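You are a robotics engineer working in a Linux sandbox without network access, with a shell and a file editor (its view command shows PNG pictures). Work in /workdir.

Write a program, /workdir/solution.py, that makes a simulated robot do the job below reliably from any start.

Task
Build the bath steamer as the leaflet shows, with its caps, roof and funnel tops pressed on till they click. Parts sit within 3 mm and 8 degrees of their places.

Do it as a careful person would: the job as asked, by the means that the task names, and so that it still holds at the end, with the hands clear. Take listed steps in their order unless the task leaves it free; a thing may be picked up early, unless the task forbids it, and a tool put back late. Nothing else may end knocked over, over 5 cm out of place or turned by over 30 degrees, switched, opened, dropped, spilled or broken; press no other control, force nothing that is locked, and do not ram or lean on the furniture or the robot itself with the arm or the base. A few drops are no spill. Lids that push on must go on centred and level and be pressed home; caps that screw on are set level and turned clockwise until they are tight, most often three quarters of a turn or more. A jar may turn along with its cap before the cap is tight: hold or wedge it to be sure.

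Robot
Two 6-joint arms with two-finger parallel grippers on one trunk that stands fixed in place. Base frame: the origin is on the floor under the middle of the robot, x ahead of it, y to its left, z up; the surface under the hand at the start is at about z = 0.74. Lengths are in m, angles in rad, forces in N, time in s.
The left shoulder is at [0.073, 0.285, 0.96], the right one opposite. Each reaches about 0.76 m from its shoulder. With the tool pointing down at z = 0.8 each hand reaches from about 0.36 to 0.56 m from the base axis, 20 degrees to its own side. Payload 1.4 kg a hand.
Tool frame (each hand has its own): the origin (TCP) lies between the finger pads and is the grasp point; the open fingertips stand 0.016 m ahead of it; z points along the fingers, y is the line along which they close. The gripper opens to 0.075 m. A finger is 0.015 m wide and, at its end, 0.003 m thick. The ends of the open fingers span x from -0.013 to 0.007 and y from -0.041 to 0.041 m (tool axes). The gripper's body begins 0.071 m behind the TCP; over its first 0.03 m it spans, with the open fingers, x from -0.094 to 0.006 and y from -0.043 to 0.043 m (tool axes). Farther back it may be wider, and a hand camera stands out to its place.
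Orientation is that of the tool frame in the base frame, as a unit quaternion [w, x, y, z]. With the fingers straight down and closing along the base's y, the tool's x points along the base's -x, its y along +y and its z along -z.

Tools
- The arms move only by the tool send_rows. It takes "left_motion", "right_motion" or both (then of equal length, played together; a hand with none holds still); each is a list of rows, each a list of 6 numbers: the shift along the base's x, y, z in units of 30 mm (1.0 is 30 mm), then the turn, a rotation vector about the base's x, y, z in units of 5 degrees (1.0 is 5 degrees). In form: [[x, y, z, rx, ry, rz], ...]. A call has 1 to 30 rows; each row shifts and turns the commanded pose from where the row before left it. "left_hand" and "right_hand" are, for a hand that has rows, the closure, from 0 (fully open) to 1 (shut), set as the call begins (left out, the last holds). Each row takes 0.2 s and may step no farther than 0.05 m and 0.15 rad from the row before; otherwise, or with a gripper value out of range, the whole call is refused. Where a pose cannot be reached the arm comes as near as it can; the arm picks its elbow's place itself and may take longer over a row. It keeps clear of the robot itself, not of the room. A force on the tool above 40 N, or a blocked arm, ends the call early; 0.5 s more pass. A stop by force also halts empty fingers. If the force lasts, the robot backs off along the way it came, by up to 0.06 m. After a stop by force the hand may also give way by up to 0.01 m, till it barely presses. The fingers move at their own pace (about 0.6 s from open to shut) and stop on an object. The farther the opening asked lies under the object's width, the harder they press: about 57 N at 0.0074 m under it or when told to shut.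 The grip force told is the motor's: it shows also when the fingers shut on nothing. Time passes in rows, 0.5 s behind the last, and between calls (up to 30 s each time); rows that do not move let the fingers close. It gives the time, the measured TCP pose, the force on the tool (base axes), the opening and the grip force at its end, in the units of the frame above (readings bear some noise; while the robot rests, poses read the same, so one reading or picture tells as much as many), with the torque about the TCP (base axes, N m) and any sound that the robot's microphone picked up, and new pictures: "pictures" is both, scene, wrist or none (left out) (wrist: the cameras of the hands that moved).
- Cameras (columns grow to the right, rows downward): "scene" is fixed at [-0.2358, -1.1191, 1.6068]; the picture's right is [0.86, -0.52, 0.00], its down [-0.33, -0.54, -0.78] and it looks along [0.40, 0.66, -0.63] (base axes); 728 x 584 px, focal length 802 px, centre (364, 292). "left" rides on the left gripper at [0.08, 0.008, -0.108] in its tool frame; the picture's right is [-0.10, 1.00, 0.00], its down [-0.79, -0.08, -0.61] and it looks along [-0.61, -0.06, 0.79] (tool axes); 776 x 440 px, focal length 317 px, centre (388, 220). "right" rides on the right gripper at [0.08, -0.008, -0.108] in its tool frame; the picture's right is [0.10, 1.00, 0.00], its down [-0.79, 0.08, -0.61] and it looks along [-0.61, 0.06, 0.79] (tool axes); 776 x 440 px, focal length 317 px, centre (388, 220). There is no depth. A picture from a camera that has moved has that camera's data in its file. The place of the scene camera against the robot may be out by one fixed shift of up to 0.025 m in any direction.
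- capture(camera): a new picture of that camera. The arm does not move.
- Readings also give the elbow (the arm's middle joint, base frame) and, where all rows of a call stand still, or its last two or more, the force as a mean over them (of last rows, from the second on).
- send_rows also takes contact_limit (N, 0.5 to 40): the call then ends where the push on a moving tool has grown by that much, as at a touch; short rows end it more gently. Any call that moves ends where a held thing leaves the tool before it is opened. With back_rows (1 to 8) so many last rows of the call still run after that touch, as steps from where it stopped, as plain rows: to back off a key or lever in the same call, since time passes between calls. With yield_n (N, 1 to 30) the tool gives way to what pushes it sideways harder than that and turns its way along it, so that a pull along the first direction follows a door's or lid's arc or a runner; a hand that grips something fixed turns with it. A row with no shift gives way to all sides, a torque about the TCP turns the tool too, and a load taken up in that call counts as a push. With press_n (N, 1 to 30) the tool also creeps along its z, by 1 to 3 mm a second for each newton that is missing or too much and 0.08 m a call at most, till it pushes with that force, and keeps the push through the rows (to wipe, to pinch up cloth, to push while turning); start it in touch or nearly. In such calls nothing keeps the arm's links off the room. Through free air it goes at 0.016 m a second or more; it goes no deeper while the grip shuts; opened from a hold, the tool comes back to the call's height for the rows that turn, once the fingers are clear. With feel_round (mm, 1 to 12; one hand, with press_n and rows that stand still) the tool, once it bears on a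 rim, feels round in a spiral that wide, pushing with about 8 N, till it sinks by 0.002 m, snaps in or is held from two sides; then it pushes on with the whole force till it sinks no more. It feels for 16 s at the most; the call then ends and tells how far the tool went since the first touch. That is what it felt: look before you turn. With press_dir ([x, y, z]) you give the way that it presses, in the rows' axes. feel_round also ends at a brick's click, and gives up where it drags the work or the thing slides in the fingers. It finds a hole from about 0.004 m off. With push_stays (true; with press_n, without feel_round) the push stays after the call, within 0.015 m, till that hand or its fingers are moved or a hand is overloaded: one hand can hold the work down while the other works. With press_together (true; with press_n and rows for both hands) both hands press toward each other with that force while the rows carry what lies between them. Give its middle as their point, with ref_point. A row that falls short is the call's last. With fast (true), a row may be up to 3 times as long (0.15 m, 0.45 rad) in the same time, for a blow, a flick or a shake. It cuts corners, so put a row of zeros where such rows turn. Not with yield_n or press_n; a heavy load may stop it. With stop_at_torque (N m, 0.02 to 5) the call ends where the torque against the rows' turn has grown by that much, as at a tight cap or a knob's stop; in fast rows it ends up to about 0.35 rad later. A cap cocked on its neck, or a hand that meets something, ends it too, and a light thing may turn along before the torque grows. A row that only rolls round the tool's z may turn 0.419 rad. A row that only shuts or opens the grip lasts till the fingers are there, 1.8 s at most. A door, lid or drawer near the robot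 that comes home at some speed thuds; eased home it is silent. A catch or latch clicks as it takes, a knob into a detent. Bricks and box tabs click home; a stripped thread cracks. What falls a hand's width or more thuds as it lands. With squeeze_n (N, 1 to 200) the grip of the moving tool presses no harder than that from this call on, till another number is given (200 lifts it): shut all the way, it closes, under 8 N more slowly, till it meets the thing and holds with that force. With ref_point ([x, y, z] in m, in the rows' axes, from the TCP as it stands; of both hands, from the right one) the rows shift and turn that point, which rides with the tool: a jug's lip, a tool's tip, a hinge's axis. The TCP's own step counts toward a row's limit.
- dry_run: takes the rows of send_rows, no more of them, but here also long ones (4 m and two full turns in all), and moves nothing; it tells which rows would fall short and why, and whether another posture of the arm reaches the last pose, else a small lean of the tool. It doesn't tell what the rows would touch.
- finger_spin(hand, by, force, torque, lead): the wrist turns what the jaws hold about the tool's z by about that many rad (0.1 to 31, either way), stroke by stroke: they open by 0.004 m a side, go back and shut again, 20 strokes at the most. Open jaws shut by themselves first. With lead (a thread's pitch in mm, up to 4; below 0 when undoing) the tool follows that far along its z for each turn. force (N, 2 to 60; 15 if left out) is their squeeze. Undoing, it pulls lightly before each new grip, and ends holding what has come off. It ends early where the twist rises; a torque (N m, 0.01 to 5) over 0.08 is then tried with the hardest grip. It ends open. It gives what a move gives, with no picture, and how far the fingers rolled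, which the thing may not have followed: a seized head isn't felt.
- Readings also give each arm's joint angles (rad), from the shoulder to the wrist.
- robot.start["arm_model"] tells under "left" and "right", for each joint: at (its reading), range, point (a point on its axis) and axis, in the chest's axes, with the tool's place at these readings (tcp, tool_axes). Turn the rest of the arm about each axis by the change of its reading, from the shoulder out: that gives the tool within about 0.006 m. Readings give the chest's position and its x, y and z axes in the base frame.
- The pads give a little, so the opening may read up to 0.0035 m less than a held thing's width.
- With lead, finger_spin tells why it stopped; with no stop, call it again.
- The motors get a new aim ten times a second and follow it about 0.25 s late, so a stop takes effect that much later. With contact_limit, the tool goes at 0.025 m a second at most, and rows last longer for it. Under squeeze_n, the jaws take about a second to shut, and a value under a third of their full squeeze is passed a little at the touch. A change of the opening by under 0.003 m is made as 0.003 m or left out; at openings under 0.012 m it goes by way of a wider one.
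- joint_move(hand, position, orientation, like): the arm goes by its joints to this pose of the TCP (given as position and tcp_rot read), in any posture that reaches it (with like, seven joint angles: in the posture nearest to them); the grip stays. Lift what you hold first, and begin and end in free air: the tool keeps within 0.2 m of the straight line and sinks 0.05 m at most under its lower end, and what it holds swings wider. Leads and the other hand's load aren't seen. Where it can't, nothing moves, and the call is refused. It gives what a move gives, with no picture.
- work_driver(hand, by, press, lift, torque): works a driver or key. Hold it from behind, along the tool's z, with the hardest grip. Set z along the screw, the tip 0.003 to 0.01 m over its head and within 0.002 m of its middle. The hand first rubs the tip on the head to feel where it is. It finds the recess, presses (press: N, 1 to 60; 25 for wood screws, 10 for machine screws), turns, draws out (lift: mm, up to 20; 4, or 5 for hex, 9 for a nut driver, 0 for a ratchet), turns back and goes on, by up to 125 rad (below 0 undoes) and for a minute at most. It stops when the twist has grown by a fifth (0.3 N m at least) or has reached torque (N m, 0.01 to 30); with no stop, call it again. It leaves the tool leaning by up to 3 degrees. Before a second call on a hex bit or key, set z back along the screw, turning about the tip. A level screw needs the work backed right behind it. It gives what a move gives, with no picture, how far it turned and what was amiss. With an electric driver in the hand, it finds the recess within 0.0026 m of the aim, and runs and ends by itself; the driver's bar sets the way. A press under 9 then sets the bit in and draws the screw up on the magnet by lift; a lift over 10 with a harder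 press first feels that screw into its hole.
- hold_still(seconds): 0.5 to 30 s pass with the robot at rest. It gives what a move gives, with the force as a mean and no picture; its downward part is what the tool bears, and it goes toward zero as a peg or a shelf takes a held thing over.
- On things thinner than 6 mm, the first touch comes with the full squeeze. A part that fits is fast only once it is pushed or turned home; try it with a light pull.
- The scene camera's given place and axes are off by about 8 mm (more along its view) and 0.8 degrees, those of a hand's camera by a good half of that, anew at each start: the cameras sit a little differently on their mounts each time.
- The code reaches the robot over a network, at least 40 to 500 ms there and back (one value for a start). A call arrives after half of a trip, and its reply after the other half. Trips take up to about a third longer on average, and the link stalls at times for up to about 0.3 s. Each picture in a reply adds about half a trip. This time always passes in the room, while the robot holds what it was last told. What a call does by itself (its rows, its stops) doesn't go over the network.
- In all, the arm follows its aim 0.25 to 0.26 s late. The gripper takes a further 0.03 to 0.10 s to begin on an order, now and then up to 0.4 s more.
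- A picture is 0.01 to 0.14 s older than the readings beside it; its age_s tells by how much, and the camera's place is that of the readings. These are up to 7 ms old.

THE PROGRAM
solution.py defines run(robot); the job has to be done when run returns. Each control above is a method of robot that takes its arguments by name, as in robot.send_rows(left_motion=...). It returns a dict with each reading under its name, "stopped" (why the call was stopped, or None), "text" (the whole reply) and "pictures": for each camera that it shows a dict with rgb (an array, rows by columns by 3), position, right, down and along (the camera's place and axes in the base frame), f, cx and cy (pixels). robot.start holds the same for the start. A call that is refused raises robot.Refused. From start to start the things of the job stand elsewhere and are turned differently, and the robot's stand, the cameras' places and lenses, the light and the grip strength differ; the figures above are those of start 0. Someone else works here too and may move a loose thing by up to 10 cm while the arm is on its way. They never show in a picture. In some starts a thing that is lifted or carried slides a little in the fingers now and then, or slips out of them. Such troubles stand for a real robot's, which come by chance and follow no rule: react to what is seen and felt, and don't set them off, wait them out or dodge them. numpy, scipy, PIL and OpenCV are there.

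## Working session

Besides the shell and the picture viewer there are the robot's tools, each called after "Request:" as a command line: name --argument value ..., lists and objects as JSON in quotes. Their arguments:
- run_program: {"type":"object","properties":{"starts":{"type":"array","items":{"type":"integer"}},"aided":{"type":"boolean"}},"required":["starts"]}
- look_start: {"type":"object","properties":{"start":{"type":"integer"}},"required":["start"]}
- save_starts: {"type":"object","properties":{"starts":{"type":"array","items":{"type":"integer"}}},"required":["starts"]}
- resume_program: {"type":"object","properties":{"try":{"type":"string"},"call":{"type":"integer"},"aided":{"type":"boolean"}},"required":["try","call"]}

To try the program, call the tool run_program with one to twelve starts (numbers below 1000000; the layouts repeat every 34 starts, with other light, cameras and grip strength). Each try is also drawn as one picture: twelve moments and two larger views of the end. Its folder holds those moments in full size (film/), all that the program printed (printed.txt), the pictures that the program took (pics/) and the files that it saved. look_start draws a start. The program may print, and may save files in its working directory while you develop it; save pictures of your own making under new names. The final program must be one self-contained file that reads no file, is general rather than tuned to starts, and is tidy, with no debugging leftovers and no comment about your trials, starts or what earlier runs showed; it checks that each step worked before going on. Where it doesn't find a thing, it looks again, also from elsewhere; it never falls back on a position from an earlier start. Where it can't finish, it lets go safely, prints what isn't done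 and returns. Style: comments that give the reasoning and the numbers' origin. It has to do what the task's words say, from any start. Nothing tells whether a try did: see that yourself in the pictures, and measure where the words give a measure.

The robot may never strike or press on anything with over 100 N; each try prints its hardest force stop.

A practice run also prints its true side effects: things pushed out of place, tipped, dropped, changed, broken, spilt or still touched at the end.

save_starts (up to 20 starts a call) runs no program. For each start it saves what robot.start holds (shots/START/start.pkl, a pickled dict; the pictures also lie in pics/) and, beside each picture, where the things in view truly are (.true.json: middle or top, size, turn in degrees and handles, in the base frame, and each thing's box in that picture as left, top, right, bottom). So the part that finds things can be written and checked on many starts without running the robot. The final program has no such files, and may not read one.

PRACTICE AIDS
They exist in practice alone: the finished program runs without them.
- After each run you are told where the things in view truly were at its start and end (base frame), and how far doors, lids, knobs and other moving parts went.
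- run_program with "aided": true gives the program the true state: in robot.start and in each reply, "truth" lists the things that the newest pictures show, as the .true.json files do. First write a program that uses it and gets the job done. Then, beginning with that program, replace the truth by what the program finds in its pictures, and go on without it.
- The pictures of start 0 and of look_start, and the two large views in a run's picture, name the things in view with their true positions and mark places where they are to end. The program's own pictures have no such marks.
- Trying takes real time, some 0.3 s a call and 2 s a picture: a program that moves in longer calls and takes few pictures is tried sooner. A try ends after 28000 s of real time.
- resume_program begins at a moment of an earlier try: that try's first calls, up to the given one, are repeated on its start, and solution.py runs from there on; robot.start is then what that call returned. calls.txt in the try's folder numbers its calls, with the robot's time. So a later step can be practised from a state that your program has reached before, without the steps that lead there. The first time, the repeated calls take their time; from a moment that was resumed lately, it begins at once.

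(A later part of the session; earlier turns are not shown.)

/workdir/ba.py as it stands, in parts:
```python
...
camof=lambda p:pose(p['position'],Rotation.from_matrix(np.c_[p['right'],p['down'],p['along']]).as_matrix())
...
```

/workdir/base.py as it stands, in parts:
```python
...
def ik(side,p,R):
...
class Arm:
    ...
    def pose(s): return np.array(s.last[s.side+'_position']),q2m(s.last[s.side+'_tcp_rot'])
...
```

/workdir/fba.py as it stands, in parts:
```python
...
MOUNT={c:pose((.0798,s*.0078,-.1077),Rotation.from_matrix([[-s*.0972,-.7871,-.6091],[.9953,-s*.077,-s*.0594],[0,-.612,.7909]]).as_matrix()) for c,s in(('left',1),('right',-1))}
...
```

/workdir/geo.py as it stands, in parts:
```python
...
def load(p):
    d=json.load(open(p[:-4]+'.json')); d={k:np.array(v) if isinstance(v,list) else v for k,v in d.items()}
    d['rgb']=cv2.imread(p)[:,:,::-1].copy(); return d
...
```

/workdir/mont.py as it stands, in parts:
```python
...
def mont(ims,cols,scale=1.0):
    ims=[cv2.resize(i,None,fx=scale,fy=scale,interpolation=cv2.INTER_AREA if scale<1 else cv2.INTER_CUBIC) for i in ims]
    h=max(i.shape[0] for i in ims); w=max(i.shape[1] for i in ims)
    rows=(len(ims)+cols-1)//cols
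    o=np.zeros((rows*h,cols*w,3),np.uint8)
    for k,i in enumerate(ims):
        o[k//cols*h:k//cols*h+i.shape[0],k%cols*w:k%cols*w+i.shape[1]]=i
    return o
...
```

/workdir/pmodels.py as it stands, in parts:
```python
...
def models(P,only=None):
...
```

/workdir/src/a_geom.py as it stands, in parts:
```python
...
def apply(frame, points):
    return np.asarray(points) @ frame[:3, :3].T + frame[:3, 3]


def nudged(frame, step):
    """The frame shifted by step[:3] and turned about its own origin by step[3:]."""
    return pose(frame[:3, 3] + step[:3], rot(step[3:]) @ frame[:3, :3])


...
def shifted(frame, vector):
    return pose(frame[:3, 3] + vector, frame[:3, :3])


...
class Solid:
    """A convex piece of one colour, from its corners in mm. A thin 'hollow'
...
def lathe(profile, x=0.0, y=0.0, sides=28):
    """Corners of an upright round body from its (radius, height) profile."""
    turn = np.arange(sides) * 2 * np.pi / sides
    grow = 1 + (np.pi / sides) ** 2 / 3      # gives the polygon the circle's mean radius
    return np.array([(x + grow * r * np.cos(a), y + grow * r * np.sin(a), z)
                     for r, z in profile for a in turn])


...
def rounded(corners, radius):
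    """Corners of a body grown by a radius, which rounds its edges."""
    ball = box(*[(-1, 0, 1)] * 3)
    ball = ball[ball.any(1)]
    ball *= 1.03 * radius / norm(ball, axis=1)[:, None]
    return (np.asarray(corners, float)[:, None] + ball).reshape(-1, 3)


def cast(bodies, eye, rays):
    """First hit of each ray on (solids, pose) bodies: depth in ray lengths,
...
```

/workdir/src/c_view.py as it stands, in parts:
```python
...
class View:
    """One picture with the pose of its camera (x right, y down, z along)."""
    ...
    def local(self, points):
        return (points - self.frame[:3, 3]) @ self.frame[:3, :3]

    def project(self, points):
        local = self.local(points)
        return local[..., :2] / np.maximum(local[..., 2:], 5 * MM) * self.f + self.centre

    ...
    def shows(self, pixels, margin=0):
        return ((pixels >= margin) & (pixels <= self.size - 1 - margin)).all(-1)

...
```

View /workdir/start0/pics/000_scene.png

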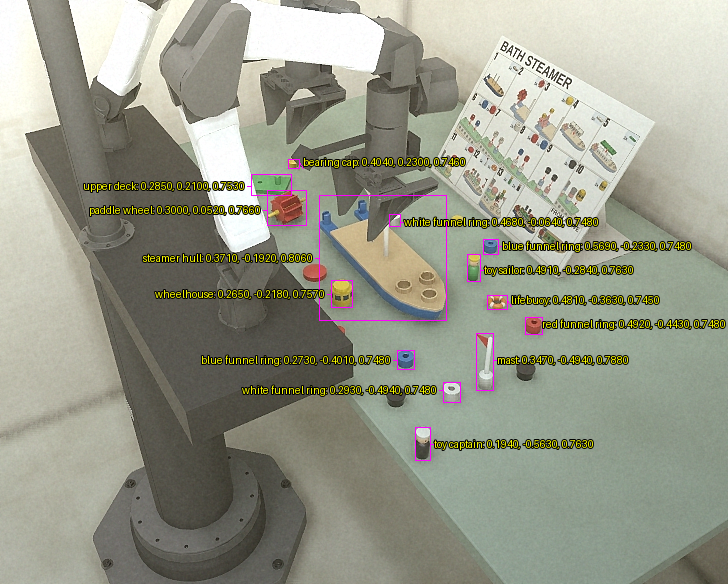

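View /workdir/start0/pics/000_left.png

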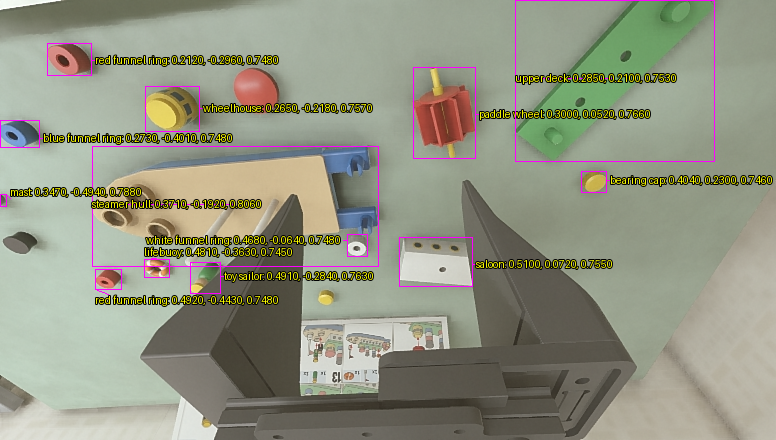

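```bash
cd /workdir && cat ba.py && cat ba2.py && cat mont.py geo.py && ls runs runs/005_start0/pics shots/0 shots/0/pics && python3 -c "
import json
for t in json.load(open('shots/0/pics/'+sorted(__import__('os').listdir('shots/0/pics'))[-1])): print(t)
" | head -40; python3 -c "
import pickle
V,Ws,P=pickle.load(open('ba2.pkl','rb'))
" 2>&1 | tail -1
```

```text
from pmodels import *
exec(open('src/c_view.py').read())
import pickle,json,time
from base import q2m
from mont import mont
np.set_printoptions(precision=1,suppress=True,linewidth=200)
def draw(v,pic,s=2):
    im=cv2.resize(pic['rgb'][:,:,::-1],None,fx=s,fy=s,interpolation=cv2.INTER_CUBIC)
    for a,b,su,m in zip(*v.last[:4]):
        cv2.circle(im,tuple(((a+.5)*s).astype(int).tolist()),1,(0,255,0) if su>.2 and abs(m)<1 else (0,0,255) if su>.2 else (255,0,255),-1)
    return im
camof=lambda p:pose(p['position'],Rotation.from_matrix(np.c_[p['right'],p['down'],p['along']]).as_matrix())
if __name__=='__main__':
    M=models(P0);E=pickle.load(open('camerr.pkl','rb'))
    L=pickle.load(open('runs/006_start0/log.pkl','rb'))
    th={(t['name'],tuple(t['centre'])):t for r in L for t in r['truth']}
    print([(t['name'],t['size']) for t in th.values()][16:])
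    W=[truepose(t) for t in th.values() if t['name'] in NAMES]
    V=[];ims=[]
    for r in L:
        for c,p in r['pictures'].items():
            if c=='scene': continue
            C0=camof(L[0]['pictures'][c]); C=camof(p)@inv(C0)@nudged(C0,E[0,c])
            tool=C@inv(camof(p))@pose(r[c+'_position'],q2m(r[c+'_tcp_rot']))
            t=time.time(); v=View(p,C)
            f=v.fit([(M[n],inv(C)@T) for n,T in W],C,[(a,tool@b) for a,b in fingers(.075,c)],belief(6,2),30,(8,4,3))
            Ct=C@inv(f.frame)@C
            print(len(V),c,'%.2f %d %.1fs'%(f.share,f.count,time.time()-t),gap(inv(camof(p))@Ct,pose())*np.r_[[1e3]*3,[57.3]*3])
            V.append(dict(p=p,C=Ct,c=c,r={k:x for k,x in r.items() if k!='pictures'},ct=inv(C)@tool,share=f.share,count=f.count)); ims.append(draw(v,p)[:660])
    pickle.dump((V,W),open('ba0.pkl','wb'))
    cv2.imwrite('v/a.png',mont([ims[i] for i in(2,20,24)],1))
from ba import *
import sys,os
from scipy import sparse
from scipy.sparse.linalg import spsolve
def bundle(V,Ws,P,iters,free,fing=fingers,lens=True,fixed=()):
    "V: views with 'w' index in Ws (list of list of [name,T])"
    for it,reach in enumerate(iters):
        M=models(P); dM={}
        for k in free:
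            M2=models({**P,k:P[k]+.01})
            dM[k]={n:[(b.corners-a.corners)/.01 for a,b in zip(M[n],M2[n])] for n in M if any(abs(b.corners-a.corners).max()>1e-9 for a,b in zip(M[n],M2[n]))}
        cams=sorted({(v['w'],v['c']) for v in V}); o_obj=np.cumsum([len(free)]+[4*len(W) for W in Ws]); o_cam=o_obj[-1]; o_x=o_cam+6*len(V); N=o_x+3*len(cams)
        Js=[];rs=[];ws=[]
        for vi,d in enumerate(V):
            W=Ws[d['w']]
            if 'v' not in d: d['v']=View(d['p'],d['C'])
            v=d['v']; v.frame=d['C']; B=[(M[n],T) for n,T in W]
            ol=v.outline(B,[(a,d['C']@d['ct']@b) for a,b in fing(d['r'][d['c']+'_grip_width'],d['c'])]); seen,sure=v.trace(ol,reach); pts,ac=ol[:2]
            miss=((seen-v.project(pts))*ac).sum(1); lo=v.local(pts); v.last=(v.project(pts),seen,sure,miss)
            pull=(np.c_[ac,-(ac*lo[:,:2]).sum(1)/lo[:,2]]*v.f/lo[:,2:])@v.frame[:3,:3].T
            J=np.zeros((len(pts),N)); J[:,o_cam+6*vi:o_cam+6*vi+6]=-np.c_[pull,np.cross(pts-v.frame[:3,3],pull)]
            k=0
            for bi,(n,T) in enumerate(W):
                for si in range(len(M[n])):
                    m=np.flatnonzero(v.found[:,5]==k); k+=1
                    if not len(m): continue
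                    o=o_obj[d['w']]+4*bi; cr=np.cross(pts[m]-T[:3,3],pull[m])
                    J[m,o:o+2]=pull[m,:2]; J[m,o+2]=cr[:,2]
                    if n=='wheel': J[m,o+3]=cr@T[:3,1]
                    i,j,sh=v.found[m,6].astype(int),v.found[m,7].astype(int),v.found[m,8:9]
                    for pi,pk in enumerate(free):
                        if n in dM[pk]: dc=dM[pk][n][si]; J[m,pi]=((dc[i]*sh+dc[j]*(1-sh))@T[:3,:3].T*pull[m]).sum(1)
            o=o_x+3*cams.index((d['w'],d['c'])); xy=lo[:,:2]/lo[:,2:]
            g=lambda s:cv2.remap(v.rgb.mean(2),(seen+s*ac).astype('f4')[None],None,cv2.INTER_LINEAR)[0]+1
            J[:,o]=(xy*ac).sum(1)*v.f*.01; J[:,o+1]=J[:,o]*(xy**2).sum(1); J[:,o+2]=np.log(g(-2.5)/g(2.5)).clip(-1,1)
            Js.append(sparse.csr_matrix(J));rs.append(miss);ws.append(sure)
        J=sparse.vstack(Js);r=np.concatenate(rs);su=np.concatenate(ws)
        pr=np.r_[np.full(len(free),1/2.**2),np.tile([1/.002**2,1/.002**2,1/.05**2,1/.1**2],(o_cam-len(free))//4),np.tile([1/.01**2]*3+[1/.05**2]*3,len(V)),np.tile([1,1,1] if lens else [1e9,1e9,1],len(cams))]
        x=np.zeros(N)
        for sl in np.geomspace(reach,.5,6):
            w=su/(1+((r-J@x)/sl)**2); A=(J.T@sparse.diags(w)@J).toarray()+np.diag(pr); x=np.linalg.solve(A,J.T@(w*r))
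        print(it,len(r),'med',np.median(abs(r[su>.2])).round(3),np.median(abs((r-J@x)[su>.2])).round(3),'f% k1% bias',cams,x[o_x:].round(2).tolist())
        for pi,k in enumerate(free): P[k]+=x[pi]
        for wi,W in enumerate(Ws):
            for bi,b in enumerate(W):
                e=x[o_obj[wi]+4*bi:][:4]; b[1]=nudged(b[1],np.r_[e[:2],0,0,0,e[2]])@pose(rotation=rot([0,e[3],0]))
        for vi,d in enumerate(V): d['C']=nudged(d['C'],x[o_cam+6*vi:][:6])
    sd=np.sqrt(np.diag(inv(A)))
    print(' '.join(f'{k}={P[k]:.1f}'+('?' if sd[i]>.5 else '') for i,k in enumerate(free)))
if __name__=='__main__':
    V,W=pickle.load(open('ba0.pkl','rb')); W=[list(w) for w in W]
    v=View(V[0]['p'],V[0]['C'])
    W+=[['cap',upright(.570,-.131)],['roof',upright(.261,-.131)]]+[['top',upright(*g[:2])] for g in v.ground([(228,43),(209,211)],.752)]
    for d in V:d['w']=0
    P=dict(P0); free=[k for k in P if k not in('slot','sl','x4','wt')]
    bundle(V,[W],P,(8,8,6,5,4,3,3),free)
    ims=[draw(d['v'],d['p'])[:560,250:1250] for d in V]
    for d in V: del d['v']
    pickle.dump((V,[W],P),open('ba1.pkl','wb'))
    cv2.imwrite('v/a.png',mont([ims[i][::-1,::-1] for i in(3,7,15,24,9,18,29,22)],2,.95))
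import cv2,numpy as np,sys
def mont(ims,cols,scale=1.0):
    ims=[cv2.resize(i,None,fx=scale,fy=scale,interpolation=cv2.INTER_AREA if scale<1 else cv2.INTER_CUBIC) for i in ims]
    h=max(i.shape[0] for i in ims); w=max(i.shape[1] for i in ims)
    rows=(len(ims)+cols-1)//cols
    o=np.zeros((rows*h,cols*w,3),np.uint8)
    for k,i in enumerate(ims):
        o[k//cols*h:k//cols*h+i.shape[0],k%cols*w:k%cols*w+i.shape[1]]=i
    return o
if __name__=='__main__':
    out,cols,scale=sys.argv[1],int(sys.argv[2]),float(sys.argv[3])
    ims=[]
    for f in sys.argv[4:]:
        i=cv2.imread(f); cv2.putText(i,f[-32:],(5,22),0,0.7,(0,0,255),2); ims.append(i)
    cv2.imwrite(out,mont(ims,cols,scale))
import json,numpy as np,cv2
def load(p):
    d=json.load(open(p[:-4]+'.json')); d={k:np.array(v) if isinstance(v,list) else v for k,v in d.items()}
    d['rgb']=cv2.imread(p)[:,:,::-1].copy(); return d
def ray(c,u,v): return c['along']+c['right']*(u-c['cx'])/c['f']+c['down']*(v-c['cy'])/c['f']
def hit(c,u,v,z):
    r=ray(c,u,v); return c['position']+r*(z-c['position'][2])/r[2]
runs:
002_start1
004_start0
005_start0
006_start0
007_start0
007_start26
007_start29

runs/005_start0/pics:
000_left.json
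000_left.png
000_right.json
000_right.png
000_scene.json
000_scene.png
004_right.json
004_right.png
005_right.json
005_right.png
006_right.json
006_right.png
008_right.json
008_right.png
009_right.json
009_right.png
015_left.json
015_left.png
016_left.json
016_left.png

shots/0:
pics
start.pkl

shots/0/pics:
000_left.json
000_left.png
000_left.true.json
000_right.json
000_right.png
000_right.true.json
000_scene.json
000_scene.png
000_scene.true.json
time_s
things
```

```bash
cd /workdir && cat > armfit.py <<'E'
from ba import *
import fba
from base import ik
from scipy.optimize import least_squares
np.set_printoptions(precision=2,suppress=True,linewidth=200)
def fk(side,q):
    s=1 if side=='right' else -1
    Y=np.array([0,1.,0]);X=np.array([1.,0,0])
    T=pose((.06,-.3*s,.96),rot(UP*s*q[0]))@pose((.02,0,0),rot(Y*q[1]))@pose((0,0,.264),rot(Y*q[2]))@pose((-.06,0,.245),rot(Y*q[3]))@pose((0,0,.074),rot(X*s*(q[4]-np.pi/2)))@pose((0,0,0),rot(UP*s*q[5]))@pose((.044,0,.1663))
    return T
if __name__=='__main__':
  V,Ws,P=pickle.load(open('ba2.pkl','rb'))
  k=np.r_[[1e3]*3,[57.3]*3]
  for s,c in((0,'left'),(0,'right'),(26,'right'),(26,'left'),(29,'right')):
    D=[]
    for d in V:
        if (d['s'],d['c'])!=(s,c) or d['n']<250: continue
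        Tr=camof(d['p'])@inv(fba.MOUNT[c]); Tt=d['C']@d['ct']
        q=ik(c,Tr[:3,3],Tr[:3,:3]); assert abs(gap(fk(c,q),Tr)).max()<1e-6
        D.append((q,Tt))
    print(s,c,len(D))
    for name,n in(('dq',6),('dq+t',9),('dq+tool',9),('dq+t+tool',12),('all',18)):
        def res(x,raw=False):
            o=[]
            for q,Tt in D:
                T=fk(c,q+x[:6]*DEG)
                if name=='dq+tool': T=T@pose(x[6:9]*MM)
                elif n>6: T=shifted(T,x[6:9]*MM)
                if n>9: T=T@pose(x[9:12]*MM)
                if n>12: T=pose(rotation=rot(x[12:15]*DEG*.1))@T@pose(rotation=rot(x[15:18]*DEG*.1))
                o.append(gap(Tt,T)*k)
            o=np.array(o)
            return o if raw else np.r_[(o/[1,1,1,.25,.25,.25]).ravel(),x/20]
        r=least_squares(res,np.zeros(n))
        print(' ',name,r.x,'rms',np.sqrt((res(r.x,1)**2).mean(0)))
E
python3 armfit.py
```

```text
0 left 17
  dq [-1.13  1.13 -1.    1.77 -1.79 -2.09] rms [1.07 1.94 0.8  0.21 0.33 0.17]
  dq+t [-0.44  0.53 -0.24  1.65 -1.73 -1.41  5.21  3.03 -0.61] rms [0.5  1.09 0.99 0.19 0.27 0.15]
  dq+tool [-1.11  1.27 -0.92  1.55 -1.78 -2.07  0.1   0.19 -1.38] rms [1.04 1.87 0.82 0.21 0.32 0.17]
  dq+t+tool [-0.43  0.53 -0.32  1.71 -1.72 -1.41  6.33  3.01 -2.88  1.19 -0.38 -2.21] rms [0.46 0.62 0.87 0.2  0.25 0.15]
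  all [-1.04  0.89 -0.38  1.9  -1.85 -1.35 12.81  5.7  -5.34  0.87 -0.14 -2.6   1.51 -5.85 -6.01  3.48 -0.71  0.15] rms [0.31 0.48 0.4  0.08 0.16 0.09]
0 right 20
  dq [ 0.43  1.81 -2.03  3.11  0.51 -0.15] rms [3.57 5.05 2.47 0.49 0.24 0.13]
  dq+t [ 0.54 -0.45  0.88  2.63  0.6  -0.05 13.05 -1.52 -0.99] rms [0.72 0.96 1.27 0.41 0.31 0.13]
  dq+tool [ 0.07  1.19 -0.82  2.65  0.5  -0.51 -5.32  1.41 -0.8 ] rms [2.9  4.87 2.32 0.44 0.3  0.13]
  dq+t+tool [ 0.62 -0.36  0.66  2.73  0.6   0.02 13.7  -1.34 -4.56  1.07 -0.33 -3.45] rms [0.48 0.71 1.23 0.42 0.3  0.13]
  all [ -0.51   0.85   0.37   2.67   1.     0.05  22.94   0.69  -4.41   0.95   0.04  -3.36   2.23 -10.27  12.03  -1.08  -0.05   0.  ] rms [0.39 0.43 0.33 0.08 0.2  0.11]
26 right 6
  dq [-0.25 -0.36  0.4  -0.17 -1.02 -4.34] rms [1.13 1.37 1.03 0.4  0.32 0.09]
  dq+t [-0.34  0.36 -0.12 -0.45 -1.06 -4.43 -3.76  1.22  2.27] rms [0.22 0.39 0.7  0.43 0.25 0.09]
  dq+tool [-0.27  0.15 -0.11 -0.26 -1.05 -4.37  2.78  0.79 -1.28] rms [0.45 0.86 0.85 0.44 0.24 0.09]
  dq+t+tool [-0.35  0.37  0.38 -0.96 -1.06 -4.45 -3.34  0.98  2.01  0.35  0.42 -2.55] rms [0.15 0.22 0.73 0.43 0.24 0.09]
  all [-0.75  1.31  0.37 -0.98 -0.66 -4.24 10.64  0.17  0.57  0.75  0.4  -3.02 -0.15 -9.81  5.51 -2.14 -1.07 -0.45] rms [0.1  0.12 0.4  0.06 0.1  0.08]
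26 left 6
  dq [-0.22 -0.53  1.15 -0.37  0.3   4.05] rms [1.64 1.1  2.08 0.58 0.45 0.1 ]
  dq+t [ 0.25 -0.1   0.23  0.04  0.32  4.53 -0.96  4.28 -1.33] rms [0.41 1.01 1.9  0.59 0.37 0.1 ]
  dq+tool [-0.14 -0.13 -1.49  1.79  0.31  4.14  2.02  1.27  8.84] rms [1.2  0.8  1.97 0.6  0.39 0.11]
  dq+t+tool [ 0.48  0.07  1.68 -1.6   0.35  4.76 -0.12  6.02 -2.9   0.83 -0.05 -9.21] rms [0.35 0.54 1.94 0.59 0.35 0.1 ]
  all [ -0.81   1.42   1.2   -0.95  -0.05   4.47  21.51  10.13  -4.67   1.14  -0.26  -5.54   2.18 -15.94 -10.12   4.2   -1.04  -0.43] rms [0.25 0.37 0.28 0.06 0.11 0.08]
29 right 6
  dq [ 0.17 -1.09  1.11 -0.82  0.68  0.75] rms [1.62 2.07 2.   0.33 0.4  0.08]
  dq+t [ 0.07  0.38 -0.39 -0.98  0.66  0.66 -7.61  1.25  2.73] rms [0.47 0.51 0.49 0.39 0.27 0.08]
  dq+tool [ 0.2  -0.02 -1.17  0.18  0.67  0.78  5.81  0.2   2.48] rms [0.59 1.82 0.75 0.4  0.26 0.08]
  dq+t+tool [-0.01  0.4   0.61 -2.01  0.66  0.58 -6.91  0.29  4.24  0.89  1.58 -3.17] rms [0.38 0.23 0.46 0.39 0.26 0.08]
  all [ -0.39   1.37   0.99  -2.25   0.78   0.64   8.58  -0.8    3.23   0.62   1.52  -4.24  -0.36 -10.36   4.37  -0.46  -1.76  -0.05] rms [0.29 0.27 0.2  0.06 0.19 0.07]
```

```bash
cd /workdir && cat > hand.py <<'E'
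from ba import *
import fba
E=pickle.load(open('camerr.pkl','rb'))
X,G=pickle.load(open('fba.pkl','rb'))
def body(c):
    cam=apply(fba.MOUNT[c],box((-30,30),(-22,22),(-24,3))*MM)/MM
    return [Solid(box((-94,10),(-60,60),(-100,-71)),GREY),Solid(lathe([(32,-100),(32,-215)],-44),GREY),Solid(cam,GREY),Solid(box((-14,70),(-22,22),(-140,-105)),GREY)]
ims=[]
for s in (0,1,3,5,7,12,18,26):
    d=pickle.load(open(f'shots/{s}/start.pkl','rb')); p=d['pictures']['scene']
    v=View(p,nudged(camof(p),E[s,'scene']))
    c='right'
    T=nudged(camof(d['pictures'][c]),E[s,c])@inv(G[s,c])
    im=cv2.resize(p['rgb'][:,:,::-1],None,fx=2,fy=2,interpolation=cv2.INTER_CUBIC)
    for k,so in enumerate(body(c)):
        px=(v.project(apply(T,so.corners))*2).astype(np.int32)
        cv2.polylines(im,[cv2.convexHull(px)],True,[(0,0,255),(0,255,0),(255,0,0),(0,255,255)][k],1)
    m=(v.project(apply(T,[-.0,0,-.1]))*2)
    ims.append(cv2.getRectSubPix(im,(640,640),tuple(m.tolist())))
cv2.imwrite('v/a.png',mont(ims,4,.7))
E
python3 hand.py
```

```text
(no output)
```

View /workdir/v/a.png

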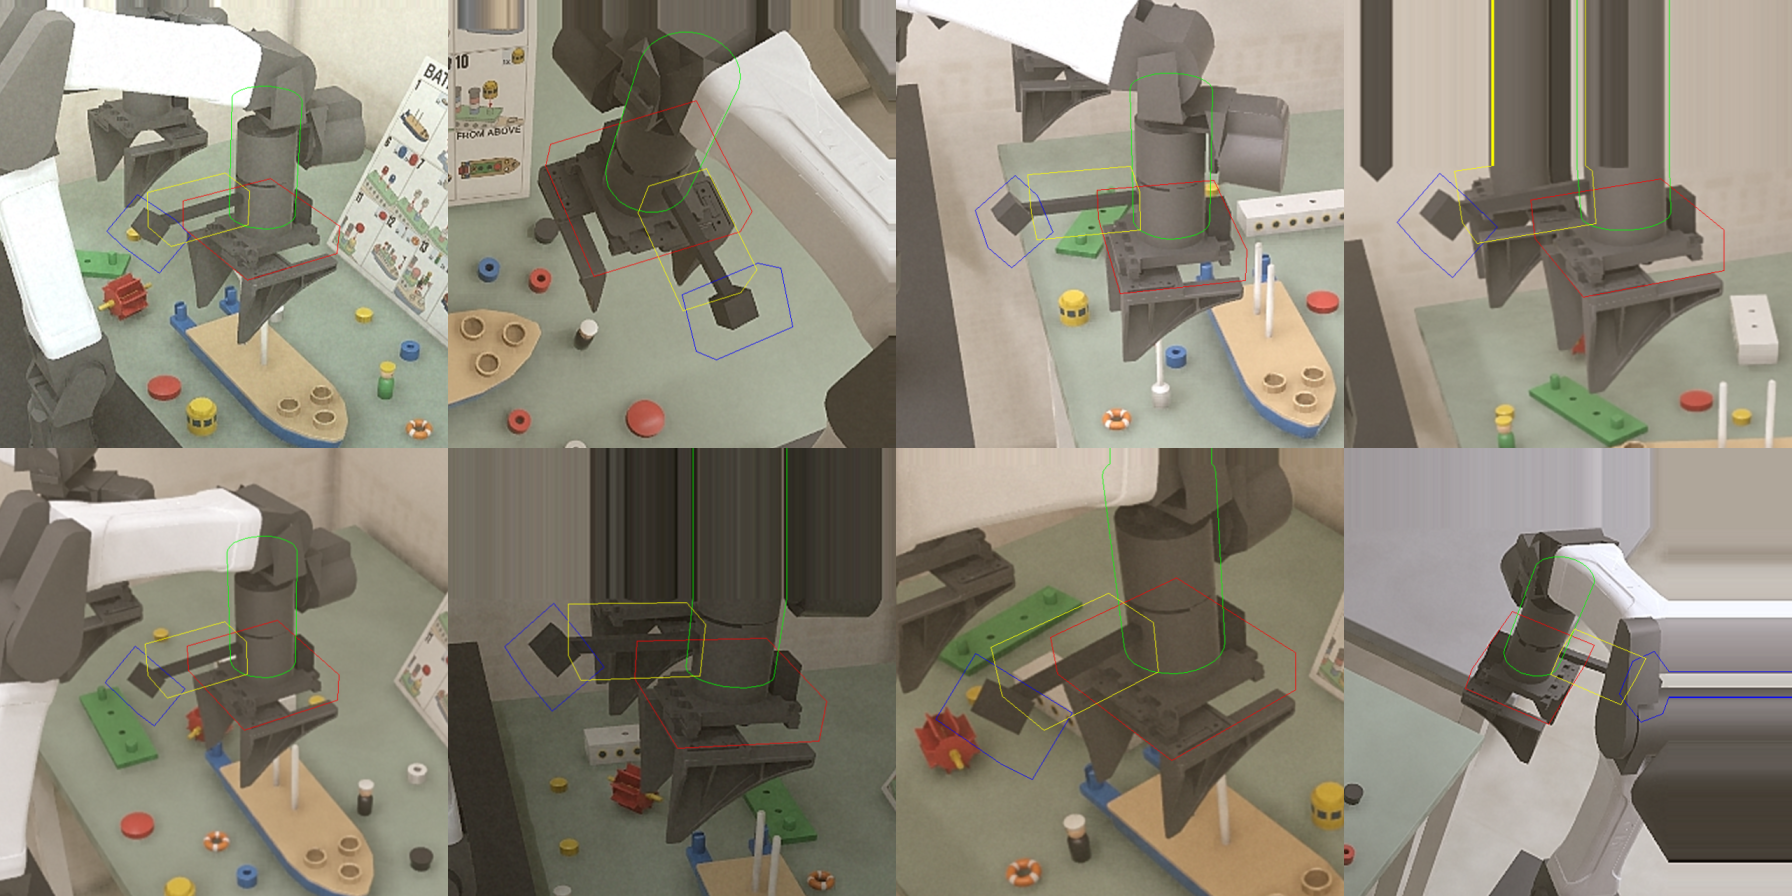

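```bash
cd /workdir && python3 - <<'E'
from ba import *
V,Ws,P=pickle.load(open('ba2.pkl','rb'))
print({k:round(float(v),1) for k,v in P.items()})
a=[]
for s in range(34):
    d=pickle.load(open(f'shots/{s}/start.pkl','rb')); a.append(d['left_position']+d['right_position']+d['left_tcp_rot']+d['right_tcp_rot']+[d['pictures']['left']['f'],d['pictures']['right']['f']])
np.set_printoptions(precision=3)
a=np.array(a);print(a.min(0),a.max(0),sep='\n'); print(a[:12,:6])
# close-ups of the parts
M=models(P); ims=[]
for n,T in Ws[0]:
    if n in('red','blue','white','hull'): continue
    c=[]
    for d in V:
        if d['w']!=0: continue
        v=View.__new__(View); v.frame=d['C']; v.f=d['p']['f']; v.centre=np.array([387.5,219.5])
        m=apply(T,np.mean([s.centre for s in M[n]],0)); px=v.project(m); z=v.local(m)[2]
        if 40<px[0]<730 and 40<px[1]<220: c.append((z,px,d))
    c.sort(key=lambda t:t[0])
    for z,px,d in c[:2]:
        r=int(max(norm(s.corners-np.mean([s.centre for s in M[n]],0),axis=1).max() for s in M[n])/z*317*2.4)
        ims.append(cv2.resize(cv2.getRectSubPix(d['p']['rgb'][:,:,::-1].copy(),(r,r),tuple(px.tolist())),(200,200),interpolation=cv2.INTER_CUBIC)[::-1,::-1])
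cv2.imwrite('v/a.png',mont(ims,8))
E
```

```text
{'dz': 36.0, 'dt': 5.2, 'xs': -118.1, 'hw': 49.8, 'x1': 77.2, 'x2': 111.8, 'y2': 42.9, 'x3': 141.3, 'y3': 27.4, 'x4': 164.0, 'y4': 6.4, 'ox': -163.8, 'oy0': 26.4, 'oy1': 49.7, 'oz0': 18.2, 'oz1': 30.3, 'px': -151.2, 'py': 38.0, 'pr': 7.9, 'pz': 52.9, 'ps': 3.5, 'pb': 30.7, 'pin0': -53.1, 'pin1': -3.1, 'pinr': 3.9, 'pinz': 132.8, 'sx': 92.1, 'sy': 23.0, 'mx': 133.3, 'sr': 13.7, 'si': 10.6, 'sz': 45.1, 'rr': 12.3, 'rh': 15.8, 'ri': 4.9, 'cr': 11.3, 'ch': 11.5, 'cc': 1.9, 'tr': 12.3, 'tR': 14.4, 'th': 15.8, 'tt': 2.6, 'fr': 20.9, 'fh': 8.8, 'fH': 14.0, 'wr': 18.0, 'wh': 27.7, 'wb': 13.9, 'wH': 34.3, 'sl': 80.0, 'sw': 26.0, 'sh': 29.4, 'shx': 24.9, 'shx2': -25.1, 'shr': 4.4, 'dl0': -85.0, 'dl1': 87.8, 'dw': 28.9, 'dh': 8.6, 'dhx': 22.9, 'dhx2': -27.1, 'dhr': 4.6, 'da': -65.2, 'dar': 6.1, 'daz': 26.9, 'df': 64.9, 'dfr': 7.9, 'dfz': 18.8, 'br': 9.7, 'bh': 23.4, 'bn': 6.4, 'bH': 29.8, 'hr': 8.4, 'hz': 35.5, 'kr': 9.4, 'kr0': 7.4, 'kz': 40.2, 'kH': 46.4, 'mr': 9.8, 'mh': 24.1, 'mc': 27.8, 'mp': 3.2, 'mH': 96.3, 'fz0': 73.3, 'fz1': 92.9, 'fx': -32.6, 'lr': 10.5, 'lt': 5.2, 'wR': 27.5, 'wy': 20.0, 'wt': 1.0, 'wd': 18.9, 'wdy': 22.1, 'hub': 4.3, 'huby': 28.9, 'axr': 2.8, 'axy': 44.8, 'slot': 0.0}
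[  0.26   -0.05    0.967   0.211  -0.511   0.97   -0.002  -0.003   1.     -0.005  -0.005  -0.004   1.     -0.004 316.8   316.8  ]
[  0.317   0.375   1.023   0.364  -0.144   1.031   0.004   0.003   1.      0.004   0.003   0.004   1.      0.004 316.8   316.8  ]
[[ 0.273 -0.009  0.971  0.24  -0.314  0.97 ]
 [ 0.265  0.071  0.999  0.312 -0.242  1.031]
 [ 0.269  0.043  0.972  0.291 -0.267  1.028]
 [ 0.274  0.009  0.97   0.305 -0.433  0.97 ]
 [ 0.26   0.081  1.023  0.326 -0.224  0.97 ]
 [ 0.27  -0.05   0.972  0.29  -0.345  1.016]
 [ 0.305  0.136  1.     0.301 -0.144  1.028]
 [ 0.273  0.026  0.97   0.364 -0.238  0.97 ]
 [ 0.266  0.065  1.002  0.238 -0.486  0.97 ]
 [ 0.27  -0.044  0.971  0.255 -0.3    0.996]
 [ 0.301  0.143  0.971  0.261 -0.462  0.971]
 [ 0.27   0.045  0.999  0.29  -0.268  1.013]]
```

View /workdir/v/a.png

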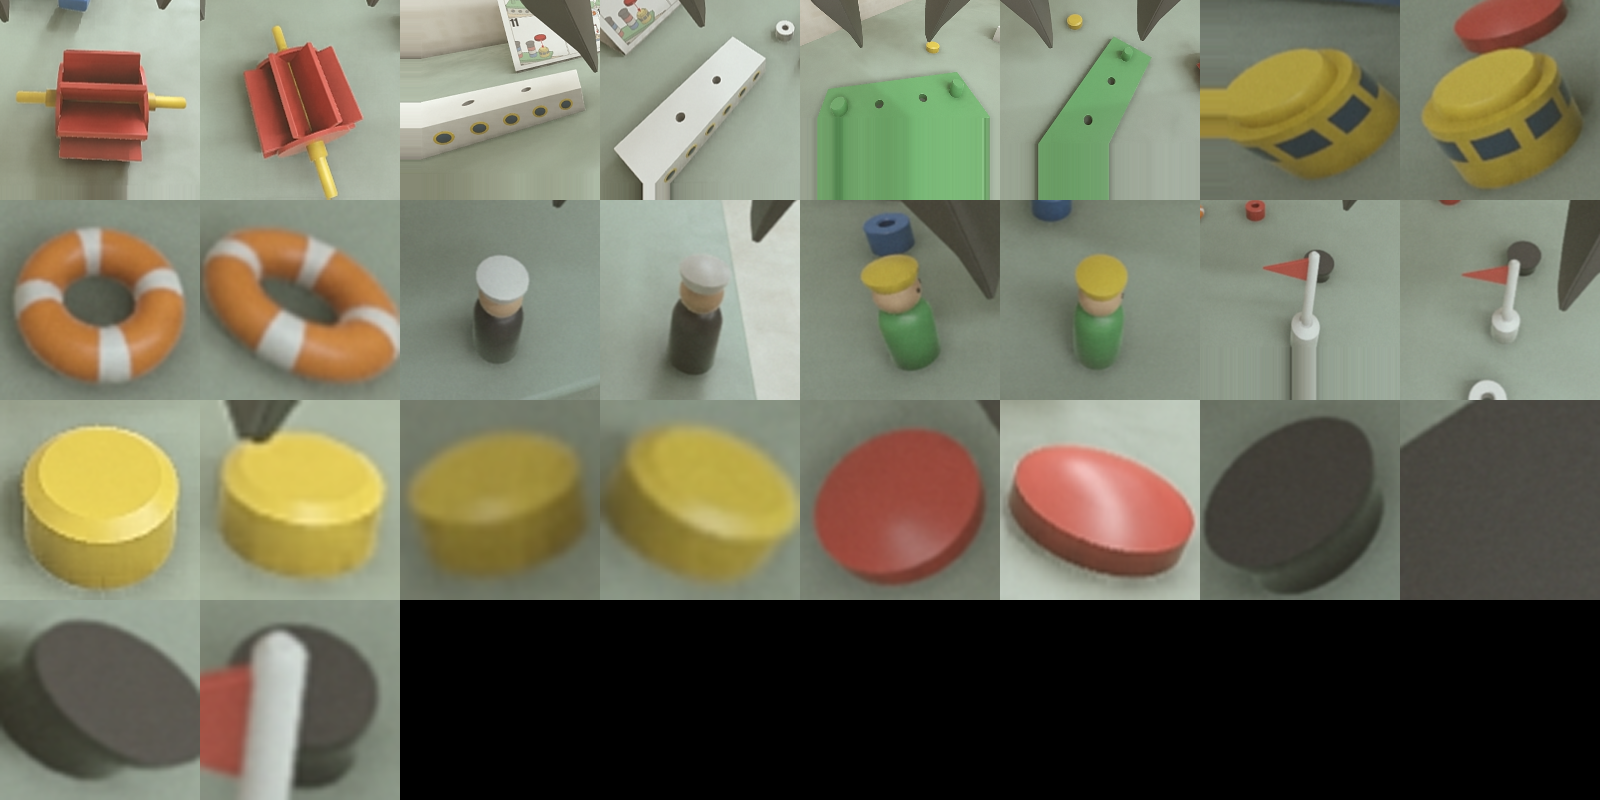

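```bash
cd /workdir && cat > src/b_models.py <<'E'


# ---------------------------------------------------------------- the kit
# All sizes are in mm and were measured by fitting these shapes to close-up
# pictures. A part's origin is the middle of its foot (the wheel's, of its axle;
# the deck's, between its holes), and x points to the bow.

MAIN_DECK = 36.0
PINS, PIN_TOP = (-53.1, -3.1), 132.8                    # aft, fore
POST_X, POST_Y, POST_TOP = -151.2, 38.0, 52.9
SOCKETS, SOCKET_TOP = ((133.3, 0.0), (92.1, 23.0), (92.1, -23.0)), 45.1    # bow, port, starboard
AFT_STUD, FORE_STUD = (-63.1, 6.1, 26.9), (67.0, 7.9, 19.5)               # x, radius, top


def mouth(radius, z, colour, x=0.0, y=0.0):
    return Solid(lathe([(radius, z - 0.1), (radius, z + 0.1)], x, y), colour, hollow=True)


def hull_shape():
    side = np.array([(-116.9, 48.6), (77.2, 48.6), (111.8, 41.7), (141.3, 26.0), (162.8, 5.4)])
    plan = np.r_[side, side * (1, -1)]
    solids = [Solid(rounded([(x, y, z) for x, y in plan for z in (32.0, MAIN_DECK - 1.2)], 1.2), TAN),
              Solid([(x, y, 30.8) for x, y in plan] + [(0.93 * x - 4, 0.85 * y, 0) for x, y in plan],
                    BLUE, vague=True)]
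    for s in (-1, 1):
        solids.append(Solid(rounded(box((-161.8, -115.1), (s * 28.4, s * 47.7), (20.2, 28.3)), 2), BLUE))
        for k in (-1, 1):      # the two prongs of a post, with a slot of 7 mm between
            solids.append(Solid([(POST_X + k * r * np.cos(a), s * POST_Y + r * np.sin(a), z)
                                 for r, z in ((7.9, 30.3), (7.9, POST_TOP - 1), (6.9, POST_TOP))
                                 for a in np.linspace(-1, 1, 11) * np.arccos(3.5 / r)], BLUE))
    for x in PINS:
        solids.append(Solid(lathe([(3.9, MAIN_DECK), (3.9, PIN_TOP - 2), (2.4, PIN_TOP)], x), WHITE))
    for x, y in SOCKETS:
        solids += [Solid(lathe([(13.7, MAIN_DECK), (13.7, SOCKET_TOP)], x, y), TAN),
                   mouth(10.6, SOCKET_TOP, TAN, x, y)]
    return solids


def wheel_shape():
    solids = [Solid(box((3, 27.5), (-20, 20), (-1, 1)) @ rot((0, (k + 0.5) * np.pi / 4, 0)), RED)
              for k in range(8)]
    for radius, start, end, colour in ((18.9, 20, 22.1, RED), (4.3, 22.1, 28.9, YELLOW), (2.8, 28.9, 44.8, YELLOW)):
        solids += [Solid(lathe([(radius, s * start), (radius, s * end)])[:, [0, 2, 1]], colour) for s in (-1, 1)]
    return solids


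def slab_shape(ends, half_width, height, hole, colour, studs=()):
    return ([Solid(box(ends, (-half_width, half_width), (0, height)), colour)]
            + [mouth(hole, z, colour, x) for x in (-25, 25) for z in (0, height)]
            + [Solid(lathe([(r, height), (r, top - 1.5), (r - 1.5, top)], x), colour) for x, r, top in studs])


def ring_shape(colour):
    return [Solid(lathe([(12.3, 0), (12.3, 15.3), (11.8, 15.8)]), colour),
            mouth(4.9, 15.8, colour), mouth(4.9, 0, colour)]


def figure_shape(coat, hat):
    head = [(8.4 * np.cos(a), 35.5 + 8.4 * np.sin(a)) for a in np.linspace(-1, 0.7, 6)]
    return [Solid(lathe([(8.7, 0), (9.7, 1), (9.7, 23.4), (6.4, 29.8)]), coat), Solid(lathe(head), TAN),
            Solid(lathe([(7.4, 40.2), (9.4, 44.4), (9.4, 45.4), (5.6, 46.4)]), hat)]


SHAPES = {
    "hull": hull_shape(),
    "deck": slab_shape((-82.9, 89.9), 28.9, 8.6, 4.6, GREEN, (AFT_STUD, FORE_STUD)),
    "saloon": slab_shape((-80, 80), 26, 29.4, 4.4, WHITE),
    "wheel": wheel_shape(),
    "roof": [Solid(lathe([(20.9, 0), (20.9, 8.8), (12.5, 12.4), (3.1, 14)]), RED), mouth(14.5, 0, RED)],
    "wheelhouse": [Solid(lathe([(18, 0), (18, 27.7)]), YELLOW),
                   Solid(lathe([(13.9, 27.7), (13.9, 32.8), (12.4, 34.3)]), YELLOW), mouth(8.7, 0, YELLOW)],
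    "mast": [Solid(lathe([(8.8, 0), (9.8, 1), (9.8, 24.1), (3.2, 27.8)]), WHITE),
             Solid(lathe([(3.2, 27.8), (3.2, 94.8), (1.7, 96.3)]), WHITE),
             Solid([(x, y, z) for x, z in ((-3.2, 73.3), (-3.2, 92.9), (-32.6, 83.1)) for y in (-0.5, 0.5)], RED)],
    "sailor": figure_shape(GREEN, YELLOW),
    "captain": figure_shape(BLACK, WHITE),
    "lifebuoy": [Solid(lathe([(11 + 4.7 * np.cos(a), 4.8 + 4.8 * np.sin(a))
                              for a in np.linspace(-1.57, 1.57, 7)]), ORANGE)],
    "red ring": ring_shape(RED),
    "blue ring": ring_shape(BLUE),
    "white ring": ring_shape(WHITE),
    "funnel top": [Solid(lathe([(12.3, 0), (12.3, 13.2)]), BLACK), Solid(lathe([(14.4, 13.2), (14.4, 15.8)]), BLACK)],
    "cap": [Solid(lathe([(11.3, 0), (11.3, 9.6), (9.4, 11.5)]), YELLOW), mouth(8.5, 0, YELLOW)],
}


# ---------------------------------------------------------------- the robot

SIDES = {"left": 1, "right": -1}
# The hand cameras on their mounts as the robot's description gives them.
MOUNTS = {side: pose((0.0798, s * 0.0078, -0.1077), Rotation.from_matrix(
    [[-s * 0.0972, -0.7871, -0.6091], [0.9953, -s * 0.077, -s * 0.0594], [0, -0.612, 0.7909]]).as_matrix())
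    for side, s in SIDES.items()}
# The fingers as their own camera sees them: (tool x, outward from the pad, tool z).
KNUCKLE = [(8, 0.3, -14), (-23.7, 0.3, -4.7), (6.2, 7.1, -12.6), (-27, 5, -14)]
TIP = KNUCKLE + [(4.8, 0, 15.6), (-6.2, 0, 15.5), (5.6, 2.5, 15.2), (-7, 1.6, 15), (5, 0, 11), (5, 3, 11)]
ROOTS = {1: KNUCKLE + [(12, 2.5, -70), (-70.9, 3.6, -56.9), (-61, 18, -66), (6.9, 22, -50.4), (2.8, 25.6, -67.4)],
         -1: KNUCKLE + [(12, 1.7, -66), (-70.9, 3.6, -56.9), (-61, 18, -66), (5.4, 25.2, -61.6), (7, 23.7, -54.6)]}
SLIDES = {1: box((-20, 15), (-42, 24), (-90, -66)), -1: box((-40, 10), (0, 22), (-90, -68.5))}
FINGERS = {(side, s * k): [Solid(np.array(corners) * (1, s * k, 1), GREY, vague=vague) for corners, vague in (
    (TIP, False), (ROOTS[k], False), (SLIDES[k], True), (box((-96, -50), (2, 20), (-76, -64)), True))]
    for side, s in SIDES.items() for k in (1, -1)}
# Plate, wrist, camera and its stalk, from scene pictures.
PALMS = {side: [Solid(corners, GREY, vague=True) for corners in (
    box((-94, 6), (-45, 45), (-104, -72)), lathe([(31, -104), (31, -215)], -44, sides=12),
    apply(mount, box((-14, 14), (-14, 14), (-24, 0)) * MM) / MM, box((-20, 80), (-12, 12), (-132, -114)))]
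    for side, mount in MOUNTS.items()}

# Links and joint ranges of robot.start["arm_model"]. The elbow is straight at
# 0.24 rad and is kept 0.3 rad from that, where the arm would lose a direction.
UPPER_ARM, FOREARM, WRIST_LINK, TOOL_LINK = 0.264, (-0.06, 0.0, 0.245), 0.074, (0.044, 0.0, 0.1663)
LOWEST = np.array([-2.58, -1.536, 0.54, -1.536, 0.035, -2.059])
HIGHEST = np.array([3.02, 2.059, 3.054, 1.536, 3.107, 2.059])


def hand_bodies(side, opening, tool=np.eye(4)):
    return ([(FINGERS[side, k], tool @ pose((0, k * opening / 2, 0))) for k in (1, -1)]
            + [(PALMS[side], tool)])


def shoulder(side):
    return np.array([0.06, 0.3 * SIDES[side], 0.96])


def chain(side, joints):
    """The tool's pose, and the place and axis of each joint."""
    s = -SIDES[side]
    links = (shoulder(side), (0.02, 0, 0), (0, 0, UPPER_ARM), FOREARM, (0, 0, WRIST_LINK), (0, 0, 0))
    axes = np.array([(0, 0, s), (0, 1, 0), (0, 1, 0), (0, 1, 0), (s, 0, 0), (0, 0, s)], float)
    frame, places = np.eye(4), np.zeros((6, 3))
    for i, angle in enumerate(joints - (0, 0, 0, 0, np.pi / 2, 0)):
        frame = frame @ pose(links[i], rot(axes[i] * angle))
        places[i], axes[i] = frame[:3, 3], frame[:3, :3] @ axes[i]
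    return frame @ pose(TOOL_LINK), places, axes


def joints_for(side, tools):
    """Joint angles for one tool pose or many. Beyond reach the elbow comes out
    straight, which is outside its allowed range."""
    s = -SIDES[side]
    x, y, z = np.moveaxis(tools[..., :3, 3] - tools[..., :3, :3] @ TOOL_LINK - shoulder(side), -1, 0)
    swing = np.arctan2(y, x)
    cos, sin = np.cos(swing)[..., None], np.sin(swing)[..., None]
    ahead = cos * tools[..., 0, :3] + sin * tools[..., 1, :3]
    aside = cos * tools[..., 1, :3] - sin * tools[..., 0, :3]
    pitch = np.arctan2(ahead[..., 2], tools[..., 2, 2]) % (2 * np.pi)
    out, up = np.hypot(x, y) - 0.02 - WRIST_LINK * np.sin(pitch), z - WRIST_LINK * np.cos(pitch)
    fore = norm(FOREARM)
    bend = np.arccos(np.clip((out ** 2 + up ** 2 - UPPER_ARM ** 2 - fore ** 2) / (2 * UPPER_ARM * fore), -1, 1))
    lean = np.arctan2(out, up) - np.arctan2(fore * np.sin(bend), UPPER_ARM + fore * np.cos(bend))
    elbow = bend - np.arctan2(FOREARM[0], FOREARM[2])
    return np.stack([s * swing, lean, elbow, pitch - lean - elbow, np.arccos(np.clip(s * aside[..., 2], -1, 1)),
                     s * np.arctan2(aside[..., 0], aside[..., 1])], -1)


def leeway(joints):
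    """How far, in rad, the tightest joint is from the end of its range."""
    return np.minimum(joints - LOWEST, HIGHEST - joints).min(-1)


def hand_pose(position, heading, tilt):
    """Fingers down, closing level, and then tilted forward toward the heading."""
    return pose(position, rot(UP * heading) @ rot((0, np.pi - tilt, 0)))
E
cat > dev.py <<'E'
import glob,pickle,time,json,sys,os
for f in sorted(glob.glob('/workdir/src/[a-y]_*.py')): exec(compile(open(f).read(),f,'exec'))
from mont import mont
np.set_printoptions(precision=3,suppress=True,linewidth=200)
K6=np.r_[[1e3]*3,[57.3]*3]
E
cat > t1.py <<'E'
from dev import *
import base
for side in SIDES:
    T=hand_pose((.4,.1,.8),.7,.3); q=joints_for(side,T); print(q,base.ik(side,T[:3,3],T[:3,:3]),gap(chain(side,q)[0],T))
# coverage search
cells=box(np.arange(.17,.80,.02),np.arange(-.74,.50,.02),[.75])
def vis(side,T):
    v=View.__new__(View); v.frame=T@MOUNTS[side]; v.f=316.8; v.centre=np.array([387.5,219.5]); v.size=np.array([776,440])
    ok=np.ones(len(cells),bool)
    for d in((.03,0,0),(-.03,0,0),(0,.03,0),(0,-.03,0),(0,0,.04)):
        c=cells+d; ok&=v.shows(v.project(c),5)&(cast(hand_bodies(side,.075,T),v.frame[:3,3],c-v.frame[:3,3])[1]<0)
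    return ok&(norm(cells-v.frame[:3,3],axis=1)<.47)
C=[]
for side in SIDES:
  for x in np.arange(.2,.56,.05):
    for y in np.arange(-.65,.36,.05):
      for h in range(-90,91,30):
        for t in(0,15,30):
            T=hand_pose((x,y,.97),h*DEG,t*DEG); q=joints_for(side,T)
            if leeway(q)<.12 or y*SIDES[side]<-.06 or abs(q[5])>1.2: continue
            pts=np.concatenate([apply(f,s.corners) for so,f in hand_bodies(side,.075,T) for s in so]); _,pl,ax=chain(side,q)
            mot=pl[4]+ax[4]*.1*SIDES[side]
            if max(pts[:,1].max(),mot[1]+.04)>.40: continue
            C.append(((side,round(x,2),round(y,2),h,t),vis(side,T)))
print(len(C)); cnt=np.zeros(len(cells)); A=np.array([c[1] for c in C])
for i in range(14):
    k=(A@(.3**cnt)).argmax(); cnt+=A[k]; print(C[k][0],(cnt>0).mean(),(cnt>1).mean())
    if i in(7,13): print('\n'.join(''.join(str(int(a)) for a in r[::-1]) for r in cnt.reshape(32,-1)[::-2]))
E
time python3 t1.py
```

```text
[0.5488 0.6037 1.757  0.6832 1.8549 1.2349] [0.5488 0.6037 1.757  0.6832 1.8549 1.2349] [ 0. -0. -0. -0. -0.  0.]
[0.8686 1.0494 0.9565 0.8397 1.6204 0.1612] [0.8686 1.0494 0.9565 0.8397 1.6204 0.1612] [-0.  0.  0.  0. -0. -0.]
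1672
('left', np.float64(0.4), np.float64(0.2), -30, 0) 0.15725806451612903 0.0
('right', np.float64(0.4), np.float64(-0.4), 30, 0) 0.31451612903225806 0.0
('right', np.float64(0.2), np.float64(-0.5), 0, 0) 0.4334677419354839 0.020161290322580645
('right', np.float64(0.5), np.float64(-0.25), 30, 15) 0.5443548387096774 0.04536290322580645
('left', np.float64(0.2), np.float64(0.2), 0, 0) 0.6461693548387096 0.08870967741935484
('left', np.float64(0.5), np.float64(0.2), 30, 15) 0.7258064516129032 0.140625
('right', np.float64(0.45), np.float64(-0.5), -90, 15) 0.7948588709677419 0.20211693548387097
('right', np.float64(0.4), np.float64(-0.3), 30, 0) 0.8175403225806451 0.3074596774193548
00000000000000000000000000000000000000000000000000000000000000
00000000000011001111110000000000000000111111110001111000000000
00000001111111111111111111000011111101111111111111111111000000
00000111112111111111111111121111111111111112111010111111110000
00001122222111111222111111011111112221122212111122222221111100
02222222222211112222221010101112222233222121111222333222221000
12222222222221122111111221111222223333311222112222333222221110
11112222222221111111111111111112222222222222222222122221111111
11111112111111111111111111111111211112222222222111121111111111
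11110000011222222222112111331102211122222222322222122111111111
00001000000122222221112223332122222222222211122111122111111211
00111110000011122221111133222122222222321111011111121111121111
11111111100111111121112223332122222222222100011111112112222211
11111111111111111111122223333122211222111111111111112222222211
11111111111111111111111222332211112211111111111111112222222111
00001111111111111111111111111110011111111111111111112222211100
('left', np.float64(0.3), np.float64(0.25), 60, 0) 0.8477822580645161 0.3855846774193548
('left', np.float64(0.55), np.float64(0.25), 0, 30) 0.8855846774193549 0.43598790322580644
('right', np.float64(0.55), np.float64(-0.5), -30, 30) 0.921875 0.4788306451612903
('right', np.float64(0.55), np.float64(-0.15), -30, 30) 0.954133064516129 0.5211693548387096
('right', np.float64(0.2), np.float64(-0.45), 0, 0) 0.9596774193548387 0.6113911290322581
('left', np.float64(0.2), np.float64(0.3), 0, 0) 0.9632056451612904 0.6844758064516129
00000011111111111100001111111111111110011111111111111100000000
01111111111122112222331111111111111111332222221112222111110000
11111112222222222222222222111122222212222232222222222222111100
11111222223222222222222222121222222222222223212121222222221111
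00001122222111122333222222121111123332233323221122233332222211
02222222222211122222221010101112222233333232222222333222332111
12222222223332233222221221111222223333311223223322333222221121
11113222222332222222221111111112222222222222222322122221111111
11222222111222222222111111111111211112222222222111121111111111
12221122223444433332112111331102211122222233433333222111111111
11112122222344333221112223332122222222222222233222122111211211
12222222222233232222211133222122222333321112122222121122232211
22221233322333211232223223332122233333332111122222213223333321
22223333333332222222233323333122322333222222222222223333333322
33333333333322222222222332332212223322222222222222223333333222
22223333332222222222222222111111122222222222222222223333311100
real	0m11.628s
user	0m11.612s
sys	0m0.292s
```

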